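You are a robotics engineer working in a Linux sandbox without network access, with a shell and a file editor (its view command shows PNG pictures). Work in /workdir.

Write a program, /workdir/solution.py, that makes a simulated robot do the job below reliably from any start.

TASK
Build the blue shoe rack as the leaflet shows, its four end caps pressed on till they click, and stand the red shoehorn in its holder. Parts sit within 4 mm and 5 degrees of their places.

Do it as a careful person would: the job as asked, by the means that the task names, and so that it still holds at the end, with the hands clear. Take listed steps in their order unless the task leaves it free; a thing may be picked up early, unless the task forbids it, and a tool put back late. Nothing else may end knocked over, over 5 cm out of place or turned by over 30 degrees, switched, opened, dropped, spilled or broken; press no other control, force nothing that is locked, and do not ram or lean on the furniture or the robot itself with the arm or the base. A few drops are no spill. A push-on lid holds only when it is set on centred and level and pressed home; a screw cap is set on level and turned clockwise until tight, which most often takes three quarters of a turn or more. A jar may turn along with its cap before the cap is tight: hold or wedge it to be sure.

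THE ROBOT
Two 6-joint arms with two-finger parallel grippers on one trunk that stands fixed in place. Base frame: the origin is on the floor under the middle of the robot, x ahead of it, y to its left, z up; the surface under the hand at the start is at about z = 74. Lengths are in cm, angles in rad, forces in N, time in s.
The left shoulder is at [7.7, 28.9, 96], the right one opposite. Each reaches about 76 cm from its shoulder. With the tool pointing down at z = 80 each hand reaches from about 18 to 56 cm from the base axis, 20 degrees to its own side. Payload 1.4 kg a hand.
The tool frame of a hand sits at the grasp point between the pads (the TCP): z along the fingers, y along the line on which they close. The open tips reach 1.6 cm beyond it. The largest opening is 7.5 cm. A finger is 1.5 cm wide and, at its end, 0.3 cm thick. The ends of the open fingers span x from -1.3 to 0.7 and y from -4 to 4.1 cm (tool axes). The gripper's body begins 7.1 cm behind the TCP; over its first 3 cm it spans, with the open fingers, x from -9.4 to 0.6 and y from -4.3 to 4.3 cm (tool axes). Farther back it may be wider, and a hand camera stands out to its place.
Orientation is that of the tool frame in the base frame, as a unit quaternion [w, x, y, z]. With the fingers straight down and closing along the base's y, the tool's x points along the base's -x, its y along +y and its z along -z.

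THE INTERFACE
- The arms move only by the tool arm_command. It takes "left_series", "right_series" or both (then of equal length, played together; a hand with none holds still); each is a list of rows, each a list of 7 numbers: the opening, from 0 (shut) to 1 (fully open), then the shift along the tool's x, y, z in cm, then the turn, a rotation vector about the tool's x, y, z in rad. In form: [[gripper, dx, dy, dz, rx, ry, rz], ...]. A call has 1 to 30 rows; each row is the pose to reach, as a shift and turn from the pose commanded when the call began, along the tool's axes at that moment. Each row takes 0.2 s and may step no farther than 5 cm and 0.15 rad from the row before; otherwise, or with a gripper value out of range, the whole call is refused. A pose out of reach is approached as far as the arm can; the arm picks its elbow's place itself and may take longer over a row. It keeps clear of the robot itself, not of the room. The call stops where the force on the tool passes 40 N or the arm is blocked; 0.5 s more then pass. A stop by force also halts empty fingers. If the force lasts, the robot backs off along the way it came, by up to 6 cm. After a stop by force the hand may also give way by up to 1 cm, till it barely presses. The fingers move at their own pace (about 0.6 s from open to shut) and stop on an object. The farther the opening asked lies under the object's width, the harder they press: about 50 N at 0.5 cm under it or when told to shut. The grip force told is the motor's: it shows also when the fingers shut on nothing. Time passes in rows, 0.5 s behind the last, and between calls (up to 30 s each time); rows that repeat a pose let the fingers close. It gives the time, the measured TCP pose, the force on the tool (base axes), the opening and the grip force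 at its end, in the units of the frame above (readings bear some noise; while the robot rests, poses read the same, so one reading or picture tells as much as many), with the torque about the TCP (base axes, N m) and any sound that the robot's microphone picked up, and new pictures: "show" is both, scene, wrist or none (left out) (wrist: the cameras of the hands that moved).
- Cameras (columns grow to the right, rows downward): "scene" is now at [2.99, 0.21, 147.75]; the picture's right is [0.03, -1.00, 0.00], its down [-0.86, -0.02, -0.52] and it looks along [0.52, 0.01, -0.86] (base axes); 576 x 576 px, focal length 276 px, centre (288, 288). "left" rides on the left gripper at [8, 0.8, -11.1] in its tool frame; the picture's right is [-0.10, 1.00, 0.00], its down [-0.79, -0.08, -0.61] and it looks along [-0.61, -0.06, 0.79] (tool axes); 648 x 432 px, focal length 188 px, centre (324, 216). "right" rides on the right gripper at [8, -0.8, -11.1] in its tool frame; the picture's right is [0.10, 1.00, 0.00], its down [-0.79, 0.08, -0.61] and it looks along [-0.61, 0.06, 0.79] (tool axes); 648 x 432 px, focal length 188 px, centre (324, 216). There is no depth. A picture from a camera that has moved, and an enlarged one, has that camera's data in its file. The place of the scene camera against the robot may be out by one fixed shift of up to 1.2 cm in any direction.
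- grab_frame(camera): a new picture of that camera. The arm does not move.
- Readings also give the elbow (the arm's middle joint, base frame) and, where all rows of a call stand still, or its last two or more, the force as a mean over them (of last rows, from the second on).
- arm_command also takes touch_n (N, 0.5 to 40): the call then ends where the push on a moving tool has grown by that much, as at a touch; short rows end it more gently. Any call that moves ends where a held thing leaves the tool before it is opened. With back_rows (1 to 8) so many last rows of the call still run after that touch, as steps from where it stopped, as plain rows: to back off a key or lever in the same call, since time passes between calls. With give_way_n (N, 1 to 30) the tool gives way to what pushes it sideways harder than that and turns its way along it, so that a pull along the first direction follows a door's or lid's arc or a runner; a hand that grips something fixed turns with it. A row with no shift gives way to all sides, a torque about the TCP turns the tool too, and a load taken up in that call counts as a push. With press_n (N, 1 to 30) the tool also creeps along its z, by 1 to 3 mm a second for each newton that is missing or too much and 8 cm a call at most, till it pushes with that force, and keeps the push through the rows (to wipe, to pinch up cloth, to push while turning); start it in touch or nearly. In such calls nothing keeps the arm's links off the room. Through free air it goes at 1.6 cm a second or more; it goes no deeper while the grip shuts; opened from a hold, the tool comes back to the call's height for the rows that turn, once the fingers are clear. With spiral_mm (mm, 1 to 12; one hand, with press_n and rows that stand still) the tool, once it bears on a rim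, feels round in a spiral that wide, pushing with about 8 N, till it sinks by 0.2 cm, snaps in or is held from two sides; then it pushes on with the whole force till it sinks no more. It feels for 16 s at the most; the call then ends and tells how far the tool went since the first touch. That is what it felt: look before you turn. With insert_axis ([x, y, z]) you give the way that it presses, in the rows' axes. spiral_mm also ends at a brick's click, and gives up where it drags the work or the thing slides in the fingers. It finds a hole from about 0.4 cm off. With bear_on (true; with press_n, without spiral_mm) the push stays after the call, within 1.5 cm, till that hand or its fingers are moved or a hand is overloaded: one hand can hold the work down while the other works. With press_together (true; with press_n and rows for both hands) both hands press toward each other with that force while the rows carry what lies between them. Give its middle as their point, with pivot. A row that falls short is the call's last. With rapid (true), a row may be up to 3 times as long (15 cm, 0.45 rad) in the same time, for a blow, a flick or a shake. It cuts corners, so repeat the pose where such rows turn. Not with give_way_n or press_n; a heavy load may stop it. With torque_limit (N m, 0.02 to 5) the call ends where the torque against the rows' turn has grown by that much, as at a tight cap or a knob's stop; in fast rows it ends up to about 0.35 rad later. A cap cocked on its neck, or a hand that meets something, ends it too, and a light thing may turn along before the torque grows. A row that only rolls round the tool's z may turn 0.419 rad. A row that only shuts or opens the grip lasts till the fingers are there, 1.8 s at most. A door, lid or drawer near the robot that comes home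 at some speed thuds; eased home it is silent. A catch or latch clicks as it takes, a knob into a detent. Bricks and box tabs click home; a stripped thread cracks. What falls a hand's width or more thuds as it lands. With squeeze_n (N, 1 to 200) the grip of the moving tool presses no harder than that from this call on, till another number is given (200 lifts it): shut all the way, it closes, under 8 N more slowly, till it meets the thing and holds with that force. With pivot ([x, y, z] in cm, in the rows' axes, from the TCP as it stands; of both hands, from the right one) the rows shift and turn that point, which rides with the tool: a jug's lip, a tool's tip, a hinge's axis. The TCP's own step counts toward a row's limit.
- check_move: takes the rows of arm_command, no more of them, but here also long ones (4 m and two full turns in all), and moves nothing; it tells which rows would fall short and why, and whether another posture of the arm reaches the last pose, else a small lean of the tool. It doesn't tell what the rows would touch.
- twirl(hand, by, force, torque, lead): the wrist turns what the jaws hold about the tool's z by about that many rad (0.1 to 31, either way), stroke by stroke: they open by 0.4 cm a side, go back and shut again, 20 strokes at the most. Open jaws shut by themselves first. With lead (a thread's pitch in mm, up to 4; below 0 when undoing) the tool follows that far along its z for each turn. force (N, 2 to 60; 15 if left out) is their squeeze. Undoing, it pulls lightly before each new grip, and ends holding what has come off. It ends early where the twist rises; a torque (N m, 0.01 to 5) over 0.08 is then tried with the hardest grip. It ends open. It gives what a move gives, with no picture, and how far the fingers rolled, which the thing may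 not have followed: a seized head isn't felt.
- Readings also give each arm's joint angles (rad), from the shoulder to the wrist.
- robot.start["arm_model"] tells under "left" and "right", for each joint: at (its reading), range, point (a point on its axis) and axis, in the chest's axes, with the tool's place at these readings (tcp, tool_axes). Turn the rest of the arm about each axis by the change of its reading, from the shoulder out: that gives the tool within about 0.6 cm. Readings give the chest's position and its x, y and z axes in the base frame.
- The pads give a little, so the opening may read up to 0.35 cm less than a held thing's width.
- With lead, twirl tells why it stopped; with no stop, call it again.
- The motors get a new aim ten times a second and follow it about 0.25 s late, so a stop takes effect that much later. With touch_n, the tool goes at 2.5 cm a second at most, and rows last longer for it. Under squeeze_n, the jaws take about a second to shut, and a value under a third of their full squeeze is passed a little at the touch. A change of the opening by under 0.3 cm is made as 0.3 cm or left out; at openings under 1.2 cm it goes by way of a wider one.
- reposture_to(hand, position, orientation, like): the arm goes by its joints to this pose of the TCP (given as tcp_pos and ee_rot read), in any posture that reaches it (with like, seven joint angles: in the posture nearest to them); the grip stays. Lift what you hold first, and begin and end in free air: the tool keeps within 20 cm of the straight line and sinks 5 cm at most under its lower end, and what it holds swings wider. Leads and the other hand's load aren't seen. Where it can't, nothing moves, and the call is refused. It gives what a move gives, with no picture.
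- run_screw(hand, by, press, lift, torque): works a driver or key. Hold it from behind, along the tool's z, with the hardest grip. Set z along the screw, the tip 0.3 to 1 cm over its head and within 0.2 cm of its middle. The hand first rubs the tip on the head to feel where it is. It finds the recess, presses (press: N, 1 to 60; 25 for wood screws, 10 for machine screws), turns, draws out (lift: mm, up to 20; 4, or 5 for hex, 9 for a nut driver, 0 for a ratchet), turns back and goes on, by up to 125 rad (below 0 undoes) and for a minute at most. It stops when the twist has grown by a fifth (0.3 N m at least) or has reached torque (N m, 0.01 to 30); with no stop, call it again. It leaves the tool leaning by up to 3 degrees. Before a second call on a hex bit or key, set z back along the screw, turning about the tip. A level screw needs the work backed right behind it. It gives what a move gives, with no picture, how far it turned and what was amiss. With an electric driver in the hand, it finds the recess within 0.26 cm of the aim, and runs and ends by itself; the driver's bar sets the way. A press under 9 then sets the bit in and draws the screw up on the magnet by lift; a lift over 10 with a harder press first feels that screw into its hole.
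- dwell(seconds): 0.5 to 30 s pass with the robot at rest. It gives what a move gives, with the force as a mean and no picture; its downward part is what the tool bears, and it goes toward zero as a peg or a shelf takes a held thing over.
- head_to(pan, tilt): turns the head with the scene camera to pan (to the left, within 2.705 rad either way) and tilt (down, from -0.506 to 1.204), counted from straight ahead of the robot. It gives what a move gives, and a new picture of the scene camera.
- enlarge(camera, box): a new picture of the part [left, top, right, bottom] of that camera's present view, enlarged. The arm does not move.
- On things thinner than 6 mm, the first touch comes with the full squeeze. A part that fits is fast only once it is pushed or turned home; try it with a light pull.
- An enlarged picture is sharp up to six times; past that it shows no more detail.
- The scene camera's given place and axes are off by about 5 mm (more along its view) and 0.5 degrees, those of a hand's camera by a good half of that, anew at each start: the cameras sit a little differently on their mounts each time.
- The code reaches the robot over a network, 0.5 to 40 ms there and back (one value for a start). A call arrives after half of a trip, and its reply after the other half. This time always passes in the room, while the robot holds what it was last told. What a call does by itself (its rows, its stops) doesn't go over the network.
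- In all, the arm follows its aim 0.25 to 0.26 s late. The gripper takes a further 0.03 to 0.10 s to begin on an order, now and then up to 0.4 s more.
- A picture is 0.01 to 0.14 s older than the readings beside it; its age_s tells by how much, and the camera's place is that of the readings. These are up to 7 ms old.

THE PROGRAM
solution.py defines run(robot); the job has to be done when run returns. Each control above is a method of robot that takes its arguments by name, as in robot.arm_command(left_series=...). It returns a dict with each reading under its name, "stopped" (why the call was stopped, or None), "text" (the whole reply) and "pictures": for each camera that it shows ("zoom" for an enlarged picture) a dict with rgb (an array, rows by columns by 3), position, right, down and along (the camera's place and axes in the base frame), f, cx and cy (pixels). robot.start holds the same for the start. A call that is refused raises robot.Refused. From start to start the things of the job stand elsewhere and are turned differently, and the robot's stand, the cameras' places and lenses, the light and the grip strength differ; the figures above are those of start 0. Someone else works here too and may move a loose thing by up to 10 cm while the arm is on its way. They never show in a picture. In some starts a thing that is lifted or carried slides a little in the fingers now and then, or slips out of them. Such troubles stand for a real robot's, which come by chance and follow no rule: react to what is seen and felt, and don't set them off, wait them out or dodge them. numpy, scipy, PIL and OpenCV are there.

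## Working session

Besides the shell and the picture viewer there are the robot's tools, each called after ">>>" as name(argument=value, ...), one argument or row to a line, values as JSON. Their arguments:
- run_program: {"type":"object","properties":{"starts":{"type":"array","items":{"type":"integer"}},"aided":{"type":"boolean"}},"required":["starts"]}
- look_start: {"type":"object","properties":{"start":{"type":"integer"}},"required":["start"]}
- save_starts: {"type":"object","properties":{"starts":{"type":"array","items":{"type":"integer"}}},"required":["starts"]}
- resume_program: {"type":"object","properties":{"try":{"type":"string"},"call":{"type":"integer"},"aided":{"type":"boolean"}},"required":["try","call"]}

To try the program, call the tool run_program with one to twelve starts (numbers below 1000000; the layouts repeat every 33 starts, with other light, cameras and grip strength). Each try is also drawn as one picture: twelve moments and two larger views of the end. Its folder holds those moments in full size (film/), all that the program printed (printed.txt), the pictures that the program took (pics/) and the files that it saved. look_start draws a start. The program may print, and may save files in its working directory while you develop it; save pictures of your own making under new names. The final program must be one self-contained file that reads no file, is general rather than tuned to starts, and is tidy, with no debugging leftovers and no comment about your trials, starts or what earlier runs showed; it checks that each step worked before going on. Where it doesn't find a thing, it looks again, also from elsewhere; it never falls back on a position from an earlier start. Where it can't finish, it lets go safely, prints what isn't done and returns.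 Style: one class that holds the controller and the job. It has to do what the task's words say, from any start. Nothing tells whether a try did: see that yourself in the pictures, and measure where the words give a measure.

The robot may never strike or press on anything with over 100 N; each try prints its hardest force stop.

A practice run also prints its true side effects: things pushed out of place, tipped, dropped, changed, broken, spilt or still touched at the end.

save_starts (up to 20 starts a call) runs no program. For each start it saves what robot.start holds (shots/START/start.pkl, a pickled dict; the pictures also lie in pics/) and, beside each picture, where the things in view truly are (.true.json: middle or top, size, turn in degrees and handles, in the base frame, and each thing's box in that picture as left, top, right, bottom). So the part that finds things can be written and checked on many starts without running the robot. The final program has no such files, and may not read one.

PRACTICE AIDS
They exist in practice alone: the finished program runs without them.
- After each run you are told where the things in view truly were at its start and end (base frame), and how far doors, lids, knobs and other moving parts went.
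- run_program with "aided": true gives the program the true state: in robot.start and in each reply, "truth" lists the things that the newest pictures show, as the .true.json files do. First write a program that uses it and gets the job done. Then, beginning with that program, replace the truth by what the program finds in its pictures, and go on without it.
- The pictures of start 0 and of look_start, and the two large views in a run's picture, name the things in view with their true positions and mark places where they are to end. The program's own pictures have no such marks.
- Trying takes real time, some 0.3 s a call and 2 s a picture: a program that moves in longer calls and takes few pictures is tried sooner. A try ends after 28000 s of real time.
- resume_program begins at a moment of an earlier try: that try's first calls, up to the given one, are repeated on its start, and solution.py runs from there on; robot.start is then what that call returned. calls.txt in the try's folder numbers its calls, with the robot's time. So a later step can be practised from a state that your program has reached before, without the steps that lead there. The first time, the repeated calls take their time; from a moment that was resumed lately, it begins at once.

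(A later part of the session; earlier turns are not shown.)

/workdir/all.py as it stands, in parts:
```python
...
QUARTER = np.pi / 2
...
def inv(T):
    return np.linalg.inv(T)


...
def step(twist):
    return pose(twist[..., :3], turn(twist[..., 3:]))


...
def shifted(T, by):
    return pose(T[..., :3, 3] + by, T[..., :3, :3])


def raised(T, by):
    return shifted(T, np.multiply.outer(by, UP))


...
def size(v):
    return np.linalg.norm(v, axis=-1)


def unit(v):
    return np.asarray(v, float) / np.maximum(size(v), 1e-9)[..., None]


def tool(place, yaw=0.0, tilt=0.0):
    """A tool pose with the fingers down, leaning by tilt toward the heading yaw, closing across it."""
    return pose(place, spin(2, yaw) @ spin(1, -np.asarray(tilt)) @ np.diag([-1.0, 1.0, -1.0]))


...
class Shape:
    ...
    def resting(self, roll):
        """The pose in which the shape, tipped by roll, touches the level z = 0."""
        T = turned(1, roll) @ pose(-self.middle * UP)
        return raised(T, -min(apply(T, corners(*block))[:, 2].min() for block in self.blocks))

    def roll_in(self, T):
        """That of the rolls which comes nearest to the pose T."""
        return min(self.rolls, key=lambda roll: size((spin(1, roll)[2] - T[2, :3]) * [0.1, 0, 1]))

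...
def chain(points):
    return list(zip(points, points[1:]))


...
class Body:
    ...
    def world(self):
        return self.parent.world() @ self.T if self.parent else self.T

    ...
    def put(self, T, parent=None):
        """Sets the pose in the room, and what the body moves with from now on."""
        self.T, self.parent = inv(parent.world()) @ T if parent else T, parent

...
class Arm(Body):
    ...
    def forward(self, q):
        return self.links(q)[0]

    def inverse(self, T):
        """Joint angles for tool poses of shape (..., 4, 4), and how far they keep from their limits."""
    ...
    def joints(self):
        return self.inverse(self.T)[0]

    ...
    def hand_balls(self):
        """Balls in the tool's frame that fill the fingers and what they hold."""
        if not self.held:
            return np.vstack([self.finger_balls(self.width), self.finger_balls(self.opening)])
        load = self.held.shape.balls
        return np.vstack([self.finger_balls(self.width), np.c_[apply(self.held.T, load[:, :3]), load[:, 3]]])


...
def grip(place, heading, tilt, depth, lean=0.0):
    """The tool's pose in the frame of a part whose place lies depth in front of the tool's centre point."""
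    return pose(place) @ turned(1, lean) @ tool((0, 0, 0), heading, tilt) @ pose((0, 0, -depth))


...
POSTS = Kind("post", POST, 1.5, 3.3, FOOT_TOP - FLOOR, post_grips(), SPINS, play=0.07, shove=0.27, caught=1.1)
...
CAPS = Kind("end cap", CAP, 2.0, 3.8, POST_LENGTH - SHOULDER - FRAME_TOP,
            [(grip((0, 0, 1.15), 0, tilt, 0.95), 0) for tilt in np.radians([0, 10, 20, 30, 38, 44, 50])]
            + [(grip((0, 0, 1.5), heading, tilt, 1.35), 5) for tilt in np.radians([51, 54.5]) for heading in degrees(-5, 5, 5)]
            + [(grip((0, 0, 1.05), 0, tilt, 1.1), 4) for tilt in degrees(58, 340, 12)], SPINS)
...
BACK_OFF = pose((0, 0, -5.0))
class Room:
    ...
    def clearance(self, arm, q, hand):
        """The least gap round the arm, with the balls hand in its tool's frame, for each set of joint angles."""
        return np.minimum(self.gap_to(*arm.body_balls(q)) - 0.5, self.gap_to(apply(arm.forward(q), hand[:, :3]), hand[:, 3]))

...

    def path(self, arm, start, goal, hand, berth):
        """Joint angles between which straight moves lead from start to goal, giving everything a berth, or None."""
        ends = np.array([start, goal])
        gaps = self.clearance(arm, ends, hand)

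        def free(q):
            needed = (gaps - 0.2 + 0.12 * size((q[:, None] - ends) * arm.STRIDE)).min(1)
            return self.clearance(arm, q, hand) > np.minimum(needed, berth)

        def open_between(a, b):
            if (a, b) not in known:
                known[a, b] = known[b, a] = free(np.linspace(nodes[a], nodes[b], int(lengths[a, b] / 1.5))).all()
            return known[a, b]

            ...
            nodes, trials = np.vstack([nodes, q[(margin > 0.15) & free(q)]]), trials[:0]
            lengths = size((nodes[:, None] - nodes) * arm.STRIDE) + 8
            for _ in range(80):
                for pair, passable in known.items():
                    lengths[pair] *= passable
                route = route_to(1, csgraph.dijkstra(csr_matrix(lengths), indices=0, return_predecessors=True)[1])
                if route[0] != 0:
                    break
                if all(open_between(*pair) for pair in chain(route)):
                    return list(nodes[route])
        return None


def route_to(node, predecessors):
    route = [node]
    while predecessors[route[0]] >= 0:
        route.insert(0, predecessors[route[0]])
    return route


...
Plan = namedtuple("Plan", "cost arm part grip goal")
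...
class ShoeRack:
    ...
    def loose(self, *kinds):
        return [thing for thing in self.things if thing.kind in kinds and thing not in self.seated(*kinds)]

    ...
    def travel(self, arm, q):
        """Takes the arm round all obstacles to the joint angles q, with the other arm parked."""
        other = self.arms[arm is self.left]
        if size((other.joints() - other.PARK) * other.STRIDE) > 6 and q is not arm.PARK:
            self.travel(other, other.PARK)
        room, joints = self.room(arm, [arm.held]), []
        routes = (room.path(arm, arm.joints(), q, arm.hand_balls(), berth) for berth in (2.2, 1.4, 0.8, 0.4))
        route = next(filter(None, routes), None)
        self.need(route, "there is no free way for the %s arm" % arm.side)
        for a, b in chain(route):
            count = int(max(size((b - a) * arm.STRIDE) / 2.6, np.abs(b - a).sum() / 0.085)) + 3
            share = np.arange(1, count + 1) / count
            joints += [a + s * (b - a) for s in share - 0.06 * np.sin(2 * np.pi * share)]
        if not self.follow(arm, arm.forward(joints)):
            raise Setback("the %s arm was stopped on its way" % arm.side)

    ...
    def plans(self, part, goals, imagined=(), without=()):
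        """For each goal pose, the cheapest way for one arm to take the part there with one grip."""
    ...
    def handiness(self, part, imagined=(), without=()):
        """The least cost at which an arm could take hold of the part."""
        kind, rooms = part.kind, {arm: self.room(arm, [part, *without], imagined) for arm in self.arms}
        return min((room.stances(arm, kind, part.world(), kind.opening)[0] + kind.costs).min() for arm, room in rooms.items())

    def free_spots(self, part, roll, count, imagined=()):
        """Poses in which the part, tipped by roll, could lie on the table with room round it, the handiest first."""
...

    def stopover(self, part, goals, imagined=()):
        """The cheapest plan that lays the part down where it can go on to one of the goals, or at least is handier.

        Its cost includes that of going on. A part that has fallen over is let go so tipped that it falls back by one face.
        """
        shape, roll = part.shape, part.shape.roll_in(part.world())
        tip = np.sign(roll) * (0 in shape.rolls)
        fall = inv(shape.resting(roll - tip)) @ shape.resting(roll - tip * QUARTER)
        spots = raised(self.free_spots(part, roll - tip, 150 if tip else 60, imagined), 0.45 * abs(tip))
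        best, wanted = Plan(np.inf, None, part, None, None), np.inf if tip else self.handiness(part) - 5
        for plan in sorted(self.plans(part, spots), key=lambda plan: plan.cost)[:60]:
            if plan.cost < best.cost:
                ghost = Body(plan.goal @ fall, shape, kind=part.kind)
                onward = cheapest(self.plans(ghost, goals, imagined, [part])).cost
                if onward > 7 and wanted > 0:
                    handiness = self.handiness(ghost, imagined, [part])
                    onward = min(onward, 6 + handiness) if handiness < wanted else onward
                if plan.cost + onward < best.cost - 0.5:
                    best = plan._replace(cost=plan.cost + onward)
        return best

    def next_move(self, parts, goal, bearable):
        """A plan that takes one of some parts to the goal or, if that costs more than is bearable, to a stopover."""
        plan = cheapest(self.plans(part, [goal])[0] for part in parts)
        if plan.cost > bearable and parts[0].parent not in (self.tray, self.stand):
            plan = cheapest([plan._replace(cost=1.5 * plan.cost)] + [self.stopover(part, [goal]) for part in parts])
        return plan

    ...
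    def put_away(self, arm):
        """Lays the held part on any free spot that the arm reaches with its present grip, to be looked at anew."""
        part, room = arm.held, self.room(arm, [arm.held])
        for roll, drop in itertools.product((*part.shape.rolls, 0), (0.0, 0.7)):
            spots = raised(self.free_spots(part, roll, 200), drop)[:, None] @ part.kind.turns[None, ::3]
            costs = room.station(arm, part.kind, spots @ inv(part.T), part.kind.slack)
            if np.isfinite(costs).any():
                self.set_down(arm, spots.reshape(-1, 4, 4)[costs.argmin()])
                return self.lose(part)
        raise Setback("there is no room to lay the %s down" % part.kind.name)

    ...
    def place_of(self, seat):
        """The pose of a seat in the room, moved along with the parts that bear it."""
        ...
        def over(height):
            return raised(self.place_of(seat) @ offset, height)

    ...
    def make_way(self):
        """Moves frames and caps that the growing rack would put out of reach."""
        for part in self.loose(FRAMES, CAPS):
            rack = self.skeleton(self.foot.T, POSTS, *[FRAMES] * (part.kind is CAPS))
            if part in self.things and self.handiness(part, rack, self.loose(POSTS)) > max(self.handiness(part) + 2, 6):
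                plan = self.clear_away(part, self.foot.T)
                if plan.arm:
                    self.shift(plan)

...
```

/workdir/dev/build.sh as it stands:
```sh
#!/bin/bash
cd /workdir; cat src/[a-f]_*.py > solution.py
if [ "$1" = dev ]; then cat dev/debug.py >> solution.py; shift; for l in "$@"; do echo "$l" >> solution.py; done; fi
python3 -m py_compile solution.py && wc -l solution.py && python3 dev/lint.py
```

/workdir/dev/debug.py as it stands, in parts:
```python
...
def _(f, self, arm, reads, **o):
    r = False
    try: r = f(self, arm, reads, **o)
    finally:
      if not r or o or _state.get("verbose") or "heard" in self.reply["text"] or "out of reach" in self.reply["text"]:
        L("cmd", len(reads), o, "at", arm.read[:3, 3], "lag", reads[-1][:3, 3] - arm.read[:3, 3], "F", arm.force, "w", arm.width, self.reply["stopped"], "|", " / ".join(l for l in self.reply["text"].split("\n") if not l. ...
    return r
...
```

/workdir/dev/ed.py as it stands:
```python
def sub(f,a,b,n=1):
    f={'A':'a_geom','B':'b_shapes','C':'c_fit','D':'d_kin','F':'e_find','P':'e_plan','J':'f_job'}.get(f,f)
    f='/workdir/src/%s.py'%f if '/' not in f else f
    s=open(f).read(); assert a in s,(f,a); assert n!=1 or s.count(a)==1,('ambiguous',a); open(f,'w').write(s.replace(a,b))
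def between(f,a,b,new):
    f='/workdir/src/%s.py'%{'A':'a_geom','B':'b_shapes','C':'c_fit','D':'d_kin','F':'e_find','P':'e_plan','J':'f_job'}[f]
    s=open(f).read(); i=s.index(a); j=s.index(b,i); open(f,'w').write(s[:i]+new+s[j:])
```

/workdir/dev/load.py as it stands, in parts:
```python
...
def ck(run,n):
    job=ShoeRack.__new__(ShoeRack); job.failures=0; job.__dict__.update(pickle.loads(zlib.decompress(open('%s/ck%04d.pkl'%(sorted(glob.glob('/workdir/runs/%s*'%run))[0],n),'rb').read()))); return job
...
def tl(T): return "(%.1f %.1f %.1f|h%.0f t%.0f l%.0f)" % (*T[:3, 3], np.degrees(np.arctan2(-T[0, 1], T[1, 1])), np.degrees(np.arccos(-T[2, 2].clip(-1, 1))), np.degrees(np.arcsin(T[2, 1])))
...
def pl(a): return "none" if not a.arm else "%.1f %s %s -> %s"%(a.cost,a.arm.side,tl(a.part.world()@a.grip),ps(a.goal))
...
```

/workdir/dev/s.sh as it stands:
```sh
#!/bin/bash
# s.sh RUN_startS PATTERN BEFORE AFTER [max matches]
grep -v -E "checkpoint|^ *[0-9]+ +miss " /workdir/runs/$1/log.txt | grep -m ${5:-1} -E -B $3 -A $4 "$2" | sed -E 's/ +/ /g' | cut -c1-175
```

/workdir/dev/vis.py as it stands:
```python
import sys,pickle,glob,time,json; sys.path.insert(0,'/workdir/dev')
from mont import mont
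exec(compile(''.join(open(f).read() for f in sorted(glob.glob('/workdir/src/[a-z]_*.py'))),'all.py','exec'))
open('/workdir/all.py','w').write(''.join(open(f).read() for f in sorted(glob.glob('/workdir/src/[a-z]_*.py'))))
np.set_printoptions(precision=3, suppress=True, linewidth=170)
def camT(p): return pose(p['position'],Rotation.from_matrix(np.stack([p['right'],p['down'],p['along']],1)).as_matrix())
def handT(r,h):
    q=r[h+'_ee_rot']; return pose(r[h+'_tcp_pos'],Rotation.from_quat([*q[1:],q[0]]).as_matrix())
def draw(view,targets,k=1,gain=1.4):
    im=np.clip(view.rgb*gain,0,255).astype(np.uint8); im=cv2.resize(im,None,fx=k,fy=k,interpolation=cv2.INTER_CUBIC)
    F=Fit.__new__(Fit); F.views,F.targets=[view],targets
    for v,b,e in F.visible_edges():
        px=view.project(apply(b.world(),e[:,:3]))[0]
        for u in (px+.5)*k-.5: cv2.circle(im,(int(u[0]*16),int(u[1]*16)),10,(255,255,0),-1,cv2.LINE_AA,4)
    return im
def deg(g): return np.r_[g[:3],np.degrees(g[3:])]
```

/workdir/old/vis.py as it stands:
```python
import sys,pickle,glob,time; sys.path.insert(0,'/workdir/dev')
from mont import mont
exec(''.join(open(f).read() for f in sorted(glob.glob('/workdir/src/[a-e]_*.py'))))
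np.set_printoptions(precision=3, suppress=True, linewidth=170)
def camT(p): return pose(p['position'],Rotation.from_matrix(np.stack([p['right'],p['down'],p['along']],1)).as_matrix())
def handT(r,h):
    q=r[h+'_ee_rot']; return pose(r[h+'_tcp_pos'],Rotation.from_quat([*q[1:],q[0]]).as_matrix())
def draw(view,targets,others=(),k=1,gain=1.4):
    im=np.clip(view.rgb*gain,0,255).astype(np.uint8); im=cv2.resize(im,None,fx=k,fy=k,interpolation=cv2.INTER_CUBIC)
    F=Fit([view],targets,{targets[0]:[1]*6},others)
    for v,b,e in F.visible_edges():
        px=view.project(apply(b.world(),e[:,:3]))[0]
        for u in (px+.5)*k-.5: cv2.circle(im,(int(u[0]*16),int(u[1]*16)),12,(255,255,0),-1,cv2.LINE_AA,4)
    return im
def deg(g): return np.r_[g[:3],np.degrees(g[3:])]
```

View /workdir/pics/t.png

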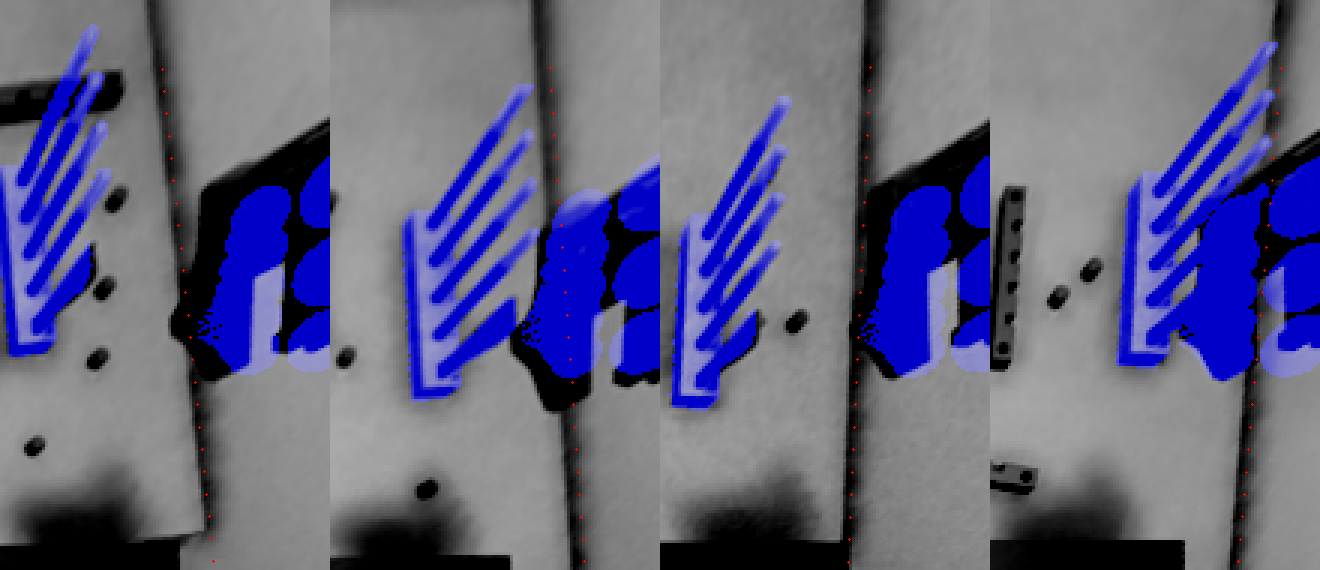

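```bash
cd /workdir/dev; cat > e5.py <<'E'
from ed import *
sub('P','''    def path(self, arm, start, goal, hand, berth):''','''    def way_out(self, arm, q, hand):
        """Joint angles that lead upward from q in small steps, each as clear of things and of the joints' limits as may be."""
        way = [q]
        for _ in range(14):
            trials = way[-1] + 3 * unit(self.rng.normal(size=(120, 6))) / arm.STRIDE
            tools = arm.forward(trials)
            merits = self.clearance(arm, trials, hand) + 0.6 * tools[:, 2, 3] + 10 * arm.inverse(tools)[1].clip(max=0.2)
            way.append(trials[merits.argmax()])
        return way[1:]

    def path(self, arm, start, goal, hand, berth):''')
sub('P','''                if all(open_between(*pair) for pair in chain(route)):
                    return list(nodes[route])
''','''                if all(open_between(*pair) for pair in chain(route)):
                    return list(nodes[route])
            nodes = np.vstack([nodes, *(self.way_out(arm, end, hand) for end in ends)])
''')
sub('J','''for berth in (2.2, 1.4, 0.8, 0.4))''','''for berth in (2.2, 1.4, 0.8, 0.4, 0))''')
sub('J','''> max(self.handiness(part) + 2, 6):''','''> max(self.handiness(part) + 1.2, 2):''')
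sub('J','''@ part.kind.turns[None, ::3]''','''@ part.kind.turns[None, ::1 if part.kind is CAPS else 3]''')
E
python3 e5.py; cat > q14.py <<'E'
from load import *
job=ck('024_start38',693); arm=job.right; cap=job.loose(CAPS)[0]
room=job.room(arm); arm.opening=3.8; hand=arm.hand_balls()
g=arm.inverse(tool((40.3,-25.6,81.1),np.radians(-15)))[0]
def test(room,arm,a,g,hand):
  for berth in (2.2,1.4,0.8,0.4):
    out=[]
    for k in range(5):
        t=time.time(); r=room.path(arm,a,g,hand,berth); out.append('%s %.1fs'%(r and len(r),time.time()-t))
    print(berth,out)
  w=np.array(room.way_out(arm,g,hand)); print([tl(T) for T in arm.forward(w)[::2]],room.clearance(arm,w,hand).round(1),arm.inverse(arm.forward(w))[1].round(2))
test(room,arm,arm.joints(),g,hand)
job=ck('024_start79',265); arm=job.right; cap=[c for c in job.loose(CAPS) if c.T[0,3]>69][0]
T=tool((69.2,-6.0,75.8),np.radians(30),np.radians(52)); cap.T=inv(T)@cap.T; arm.held=cap; arm.width=1.9
test(job.room(arm,[cap]),arm,arm.inverse(raised(T,3.5))[0],arm.inverse(tool((50.4,-47.4,79.1),np.radians(-45),np.radians(52)))[0],arm.hand_balls())
E
python3 q14.py
```

```text
2.2 ['4 0.3s', '3 0.1s', '3 0.2s', '3 0.2s', '3 0.2s']
1.4 ['3 0.3s', '4 0.3s', '3 0.2s', '4 0.1s', '3 0.2s']
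0.8 ['3 0.3s', '3 0.2s', '3 0.2s', '3 0.2s', '4 0.3s']
0.4 ['3 0.2s', '3 0.3s', '3 0.2s', '3 0.3s', '3 0.2s']
['(42.9 -25.1 83.5|h-10 t6 l3)', '(47.3 -25.9 88.4|h-9 t18 l1)', '(52.0 -27.3 94.8|h-17 t32 l6)', '(55.6 -27.7 102.0|h-9 t45 l3)', '(57.0 -30.2 109.8|h-17 t58 l5)', '(56.7 -30.6 118.5|h-16 t70 l10)', '(56.1 -32.0 127.6|h-18 t83 l20)'] [0.3 1.7 2.5 2.5 2.5 2.5 2.5 2.5 2.5 2.5 2.5 2.5 2.5 2.5] [0.75 0.74 0.79 0.82 0.86 0.89 0.93 0.89 0.88 0.84 0.81 0.75 0.7  0.64]
2.2 ['None 1.4s', 'None 1.4s', 'None 1.4s', 'None 1.4s', 'None 1.4s']
1.4 ['None 1.4s', 'None 1.3s', 'None 1.4s', 'None 1.3s', '3 1.3s']
0.8 ['None 1.4s', 'None 1.4s', '3 0.7s', 'None 1.4s', 'None 1.4s']
0.4 ['None 1.4s', '3 1.4s', 'None 1.4s', 'None 1.4s', 'None 1.4s']
['(51.1 -49.1 82.4|h-46 t56 l-0)', '(54.4 -50.0 90.1|h-49 t67 l9)', '(57.5 -49.9 98.1|h-41 t79 l11)', '(59.7 -49.5 107.4|h-39 t91 l21)', '(59.6 -47.8 117.2|h-32 t104 l22)', '(57.4 -48.7 127.0|h-24 t114 l34)', '(53.4 -47.2 137.2|h-11 t127 l37)'] [2.5 2.5 2.5 2.5 2.5 2.5 2.5 2.5 2.5 2.5 2.5 2.5 2.5 2.5] [0.98 1.02 1.01 0.99 0.93 0.93 0.88 0.84 0.78 0.76 0.74 0.71 0.67 0.64]
```

```bash
cd /workdir/dev; cat > e6.py <<'E'
from ed import *
between('P','''    def way_out(''','''def route_to(''','''    def way_out(self, arm, q, hand):
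        """Joint angles that lead upward from q in small steps, each as clear of things and of the joints' limits as may be."""
        way, pointing = [q], arm.forward(q)[:3, 2]
        for _ in range(12):
            trials = way[-1] + 3 * unit(self.rng.normal(size=(120, 6))) / arm.STRIDE
            tools = arm.forward(trials)
            merits = 0.6 * tools[:, 2, 3] + 20 * tools[:, :3, 2] @ pointing + 10 * arm.inverse(tools)[1].clip(max=0.2)
            way.append(trials[np.argmax(merits + self.clearance(arm, trials, hand))])
        return way[1:]

    def path(self, arm, start, goal, hand, berth):
        """Joint angles between which straight moves lead from start to goal, giving everything a berth, or None.

        The shortest route through some random nodes is checked, and the nodes of each blocked route get a toll.
        """
        ends = np.array([start, goal])
        gaps = self.clearance(arm, ends, hand)

        def free(q):
            needed = (gaps - 0.2 + 0.12 * size((q[:, None] - ends) * arm.STRIDE)).min(1)
            return self.clearance(arm, q, hand) > np.minimum(needed, berth)

        def open_between(a, b):
            if (a, b) not in known:
                count = int(size((nodes[b] - nodes[a]) * arm.STRIDE) / 1.5) + 5
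                known[a, b] = known[b, a] = free(np.linspace(nodes[a], nodes[b], count)).all()
            return known[a, b]

        nodes, known = np.vstack([ends, arm.PARK]), {}
        trials = raised(arm.forward(ends)[:, None], np.array([3.0, 7, 12, 18, 25])).reshape(-1, 4, 4)
        for spread in (5, 9, 14, 20, 25):
            along = arm.forward(start + self.rng.uniform(-0.3, 1.3, (40, 1)).clip(0, 1) * (goal - start))
            along = along @ step(self.rng.normal(0, spread / 60, (40, 6)) * [0, 0, 0, 1, 1, 1])
            along = shifted(along, spread * self.rng.uniform((-1.5, -1, 0), (0.5, 1, 2), (40, 3)))
            q, margin = arm.inverse(np.concatenate([trials, along]))
            nodes, trials = np.vstack([nodes, q[(margin > 0.15) & free(q)]]), trials[:0]
            lengths = size((nodes[:, None] - nodes) * arm.STRIDE) + 8
            for _ in range(80):
                blocked = np.zeros_like(lengths)
                for pair, passable in known.items():
                    blocked[pair] = not passable
                graph = csr_matrix((lengths + 2 * blocked.sum(0)) * (1 - blocked))
                route = route_to(1, csgraph.dijkstra(graph, indices=0, return_predecessors=True)[1])
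                if route[0] != 0:
                    break
                if all(open_between(*pair) for pair in chain(route)):
                    return list(nodes[route])
            nodes = np.vstack([nodes, *(self.way_out(arm, end, hand) for end in ends)])
        return None


''')
E
python3 e6.py; cat >> q14.py <<'E'
n=int(sorted(glob.glob('/workdir/runs/024_start38/ck*'))[-1][-8:-4]); job=ck('024_start38',n); arm=job.right; print(n,arm.held)
test(job.room(arm,[arm.held]),arm,arm.inverse(tool((38.2,-21.3,98.1),np.radians(126)))[0],arm.joints(),arm.hand_balls())
job=ck('024_start38',693); arm=job.right; cap=job.loose(CAPS)[0]; arm.opening=3.8
p=job.next_move([cap],job.place_of([s for s in job.steps['end caps'] if not s.part][0]),9)
test(job.room(arm),arm,arm.joints(),arm.inverse(cap.world()@p.grip@BACK_OFF)[0],arm.hand_balls())
E
python3 q14.py | cut -c1-260
```

```text
2.2 ['4 0.2s', '3 0.1s', '4 0.3s', '4 0.2s', '4 0.2s']
1.4 ['4 0.3s', '4 0.2s', '4 0.3s', '3 0.2s', '4 0.2s']
0.8 ['4 0.3s', '4 0.3s', '4 0.3s', '4 0.3s', '4 0.3s']
0.4 ['4 0.3s', '4 0.3s', '4 0.3s', '4 0.3s', '4 0.3s']
['(42.8 -26.2 82.7|h-6 t6 l1)', '(44.6 -26.3 87.8|h-3 t12 l1)', '(46.7 -25.4 93.2|h-5 t19 l2)', '(46.2 -24.5 98.5|h-5 t24 l6)', '(44.5 -24.2 103.1|h1 t27 l8)', '(43.3 -22.6 107.9|h-6 t32 l14)'] [0.7 1.1 2.1 2.5 2.5 2.5 2.5 2.5 2.5 2.5 2.5 2.5] [0.77 0.74 0.71 
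2.2 ['3 0.4s', '3 0.4s', '3 0.4s', '3 0.4s', '3 0.4s']
1.4 ['3 0.4s', '3 0.4s', '3 0.4s', '3 0.4s', '3 0.4s']
0.8 ['3 0.4s', '3 0.4s', '3 0.4s', '3 0.4s', '3 0.3s']
0.4 ['3 0.2s', '3 0.2s', '3 0.4s', '3 0.2s', '3 0.2s']
['(53.3 -47.2 82.9|h-40 t58 l0)', '(57.0 -48.6 91.6|h-42 t71 l5)', '(58.6 -49.4 100.3|h-45 t80 l16)', '(59.0 -50.0 109.4|h-44 t90 l31)', '(57.4 -50.1 117.9|h-39 t99 l43)', '(55.0 -50.1 126.3|h-29 t107 l49)'] [2.5 2.5 2.5 2.5 2.5 2.5 2.5 2.5 2.5 2.5 2.5 2.5] [1
712 <vis.Body object at 0x7f14fb6706e0>
2.2 ['4 0.1s', '4 0.9s', '4 0.4s', '4 0.2s', '4 0.2s']
1.4 ['4 0.6s', '4 0.2s', '4 0.4s', '4 0.2s', '4 0.4s']
0.8 ['4 0.6s', '4 0.2s', '4 0.4s', '3 0.1s', '3 0.1s']
0.4 ['4 0.7s', 'None 1.1s', '4 0.1s', '4 0.2s', '4 0.2s']
['(40.6 -25.3 81.4|h-17 t4 l4)', '(45.7 -25.2 86.0|h-11 t15 l7)', '(46.8 -25.5 90.8|h-11 t20 l9)', '(48.3 -24.9 96.9|h-12 t28 l14)', '(49.1 -24.5 103.2|h-5 t37 l13)', '(46.6 -22.7 107.2|h-12 t38 l19)'] [0.2 0.8 1.9 2.5 2.5 2.5 2.5 2.5 2.5 2.5 2.5 2.5] [0.74 0.
2.2 ['4 0.2s', '4 0.2s', '3 0.2s', '4 0.2s', '3 0.2s']
1.4 ['4 0.3s', '4 0.3s', '4 0.3s', '3 0.2s', '4 0.3s']
0.8 ['4 0.3s', '4 0.3s', '3 0.2s', '4 0.3s', '4 0.2s']
0.4 ['4 0.4s', '3 0.2s', '3 0.3s', '4 0.2s', '4 0.2s']
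['(43.3 -25.1 83.2|h-14 t7 l5)', '(47.3 -26.0 88.2|h-18 t16 l9)', '(48.3 -25.3 94.1|h-18 t22 l11)', '(48.9 -27.5 99.5|h-19 t28 l13)', '(48.2 -28.0 104.7|h-15 t32 l11)', '(45.3 -27.4 108.9|h-20 t33 l14)'] [0.8 2.  2.5 2.5 2.5 2.5 2.5 2.5 2.5 2.5 2.5 2.5] [0.75 
```

```bash
cd /workdir/dev; cat > e7.py <<'E'
from ed import *
sub('P','''        for _ in range(12):
            trials = way''','''        for _ in range(8):
            trials = way''')
between('J','''    def stopover(''','''        for plan in sorted(self.plans(part, spots)''','''    def stopover(self, part, goals, imagined=(), righting=True):
        """The cheapest plan that lays the part down where it can go on to one of the goals, or at least is handier.

        Its cost includes that of going on. A part that has fallen over is let go so tipped that it falls back by one face,
        or else is laid where there is more room for that.
        """
        shape, roll = part.shape, part.shape.roll_in(part.world())
        fallen = np.sign(roll) * (0 in shape.rolls)
        tip = fallen * righting
        fall = inv(shape.resting(roll - tip)) @ shape.resting(roll - tip * QUARTER)
        spots = raised(self.free_spots(part, roll - tip, 150 if tip else 60, imagined), 0.45 * abs(tip))
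        best, wanted = Plan(np.inf, None, part, None, None), np.inf if fallen else self.handiness(part) - 5
''')
sub('J','''                    best = plan._replace(cost=plan.cost + onward)
        return best
''','''                    best = plan._replace(cost=plan.cost + onward)
        return self.stopover(part, goals, imagined, False) if tip and not best.arm else best
''')
sub('J','''        """Moves frames and caps that the growing rack would put out of reach."""''','''        """Moves frames and caps that the growing rack would make hard to reach, and rights those that have fallen over."""''')
sub('J','''            if part in self.things and self.handiness(part, rack, self.loose(POSTS)) > max(self.handiness(part) + 1.2, 2):''','''            hindered = self.handiness(part, rack, self.loose(POSTS)) > max(self.handiness(part) + 1.2, 2)
            if part in self.things and (hindered or part.shape.roll_in(part.world())):''')
E
python3 e7.py; cat > q16.py <<'E'
from load import *
job=ck('024_start79',757); cap=job.loose(CAPS)[0]
for k in range(3):
    t=time.time(); p=job.next_move([cap],job.place_of([s for s in job.steps['end caps'] if not s.part][0]),9); print(pl(p),time.time()-t)
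    if not p.arm: job.failures=3; continue
    cap.put(p.goal)
E
python3 q16.py; cd ..; dev/s.sh 024_start10 'slipped' 12 25 1 | head -120
```

```text
18.4 left (32.2 -28.3 75.8|h-43 t44 l-0) -> (28.8 -27.0 75.0|-80 up0.00) 5.597202301025391
8.7 right (29.2 -29.2 76.1|h-80 t36 l-0) -> (37.0 -20.0 92.4|-59 up1.00) 0.06341934204101562
1.2 right (37.0 -20.0 94.5|h121 t0 l0) -> (37.0 -20.0 92.4|-59 up1.00) 0.0942986011505127
 139 shift Plan(0.4 left FOOT@(38.8 2.7 76.5|h-85 t20 l-0) ->(38.0 -3.4 74.0|-113)) c68
 139 pick Plan(0.4 left FOOT@(38.8 2.7 76.5|h-85 t20 l-0) ->(38.0 -3.4 74.0|-113)) c68
 139 path right 2.2 2 to (27.2 -30.1 111.9|h26 t43 l-14) gaps [2.5 2.5]
 150 path left 2.2 2 to (38.7 4.4 81.2|h-85 t20 l-0) gaps [2.5 1.97]
 160 obs#31 OK FOOT 0.92/909 moved 0.32 
 162 settle x1 [-0.03 -0.08 0.07]
 164 obs#32 OK FOOT 0.96/706 moved 0.08 
 167 settle x1 [ 0.07 -0.1 0.07]
 169 fingers 0 -> 2.57 F [-1.8 2.2 5.1]
 172 lose FOOT(52.3 3.4 79.9|-174) c79
 174 fingers 4.6 -> 4.63 F [-3.4 2.7 -0.7]
 174 cmd 12 {} at [39.25 -0.25 83.31] lag [-0.24 0.44 0.49] F [-3.4 2.7 -0.7] w 4.63 None | 
 174 !! Setback the foot slipped out of the fingers
 174 !! Setback the foot slipped out of the fingers
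 174 !! Setback the foot slipped out of the fingers
 174 review c80
 174 path left 2.2 None to (27.2 30.1 111.9|h-26 t43 l14) gaps [0.89 2.5 ]
 174 path left 1.4 None to (27.2 30.1 111.9|h-26 t43 l14) gaps [0.89 2.5 ]
 174 path left 0.8 3 to (27.2 30.1 111.9|h-26 t43 l14) gaps [0.89 2.5 ]
 184 obs#33 OK TRAY 0.82/752 moved 0.01 
 184 obs#34 OK STAND 0.98/261 moved 0.00 
 184 obs#35 OK FRAME 0.95/430 moved 0.01 | FRAME err [-0.35 0.26 0. ]
 184 obs#36 OK FRAME 0.81/438 moved 0.19 | FRAME err [-0.1 -0.37 0. ]
 184 obs#37 OK CAP 0.95/174 moved 0.00 
 184 obs#38 OK CAP 0.93/173 moved 0.00 
 184 obs none CAP(66.7 -34.1 74.0|-180)
 184 obs#40 OK CAP 0.91/317 moved 0.56 
 184 obs#41 OK CAP 0.89/92 moved 0.05 
 184 scan None c91
 184 guesses FOOT (51.6 3.6 74.0|-174) 3 97/1732 93/1548
 184 search g012
 184 obs#42 OK FOOT 0.97/4157 moved 0.02 
 184 find FOOT(51.5 3.5 74.0|-175) => True
 184 place_foot 1.20 c95
 184 shift Plan(0.4 left FOOT@(38.1 2.5 76.5|h-85 t20 l-0) ->(38.0 -3.4 74.0|-112)) c95
 184 pick Plan(0.4 left FOOT@(38.1 2.5 76.5|h-85 t20 l-0) ->(38.0 -3.4 74.0|-112)) c95
 184 path left 2.2 2 to (37.9 4.2 81.2|h-85 t20 l-0) gaps [2.5 1.97]
 198 obs#43 OK FOOT 0.89/1006 moved 0.10 
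```

```bash
cd /workdir; for d in runs/01[5-9]* runs/02[0134]*; do awk -v d=$d '/ pick Plan/{n++; p=$0} /FORCED/{f=1} / lose /{l=$0} /Setback the .* slipped/{ if (n!=last) {split(p,a," "); split(l,b," "); print substr(d,6), "pick#" n, a[5],a[6],a[7], "t",a[1], "->", b[1], b[3],b[4],b[5], f?"FORCED":""; last=n; f=0}}' $d/log.txt; done
```

```text
019_start1 pick#3 RAIL@(54.0 31.5 76.6|h-8 t 16 ->     
020_start10 pick#12 FRAME@(64.0 -19.6 76.1|h-1 t 729 -> 758 FRAME(62.8 -18.9 84.3|-86) 
020_start19 pick#3 RAIL@(48.5 28.7 76.6|h4 t 147 -> 167 RAIL(48.3 21.6 80.7|70) 
020_start5 pick#14 FRAME@(25.3 -33.7 76.2|h-90 t 778 -> 804 FRAME(25.5 -34.3 78.5|0) 
021_start3 pick#10 FRAME@(57.4 -10.8 76.1|h85 t 604 -> 631 FRAME(58.4 -2.6 79.4|174) 
023_start19 pick#11 FRAME@(48.4 -27.9 76.2|h4 t 727 -> 751 FRAME(52.7 -27.8 79.7|-85) 
023_start19 pick#19 RAIL@(47.3 44.0 76.5|h4 t 1247 -> 1268 RAIL(49.4 41.7 81.0|-3) 
024_start10 pick#2 FOOT@(38.8 2.7 76.5|h-85 t 139 -> 172 FOOT(52.3 3.4 79.9|-174) 
024_start10 pick#4 FOOT@(43.2 9.2 76.5|h-22 t 230 -> 250 FOOT(38.2 -3.0 78.5|-112) 
024_start33 pick#6 RAIL@(40.1 38.8 76.6|h-7 t 343 -> 368 RAIL(40.4 38.6 78.9|20) 
024_start33 pick#21 RAIL@(37.8 20.3 76.5|h-7 t 1387 -> 1423 RAIL(39.2 19.8 81.2|3) 
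```

```bash
cd /workdir; sed -i 's/or "out of reach" in self.reply\["text"\]:/or "out of reach" in self.reply["text"] or "leant" in self.reply["text"]:/' dev/debug.py; dev/build.sh dev 'DROPS={("rail",2):(3,10),("side frame",1):(3,10),("rail",7):(3,10)}'
```

```text
2127 solution.py
unused: [] long lines: []
```

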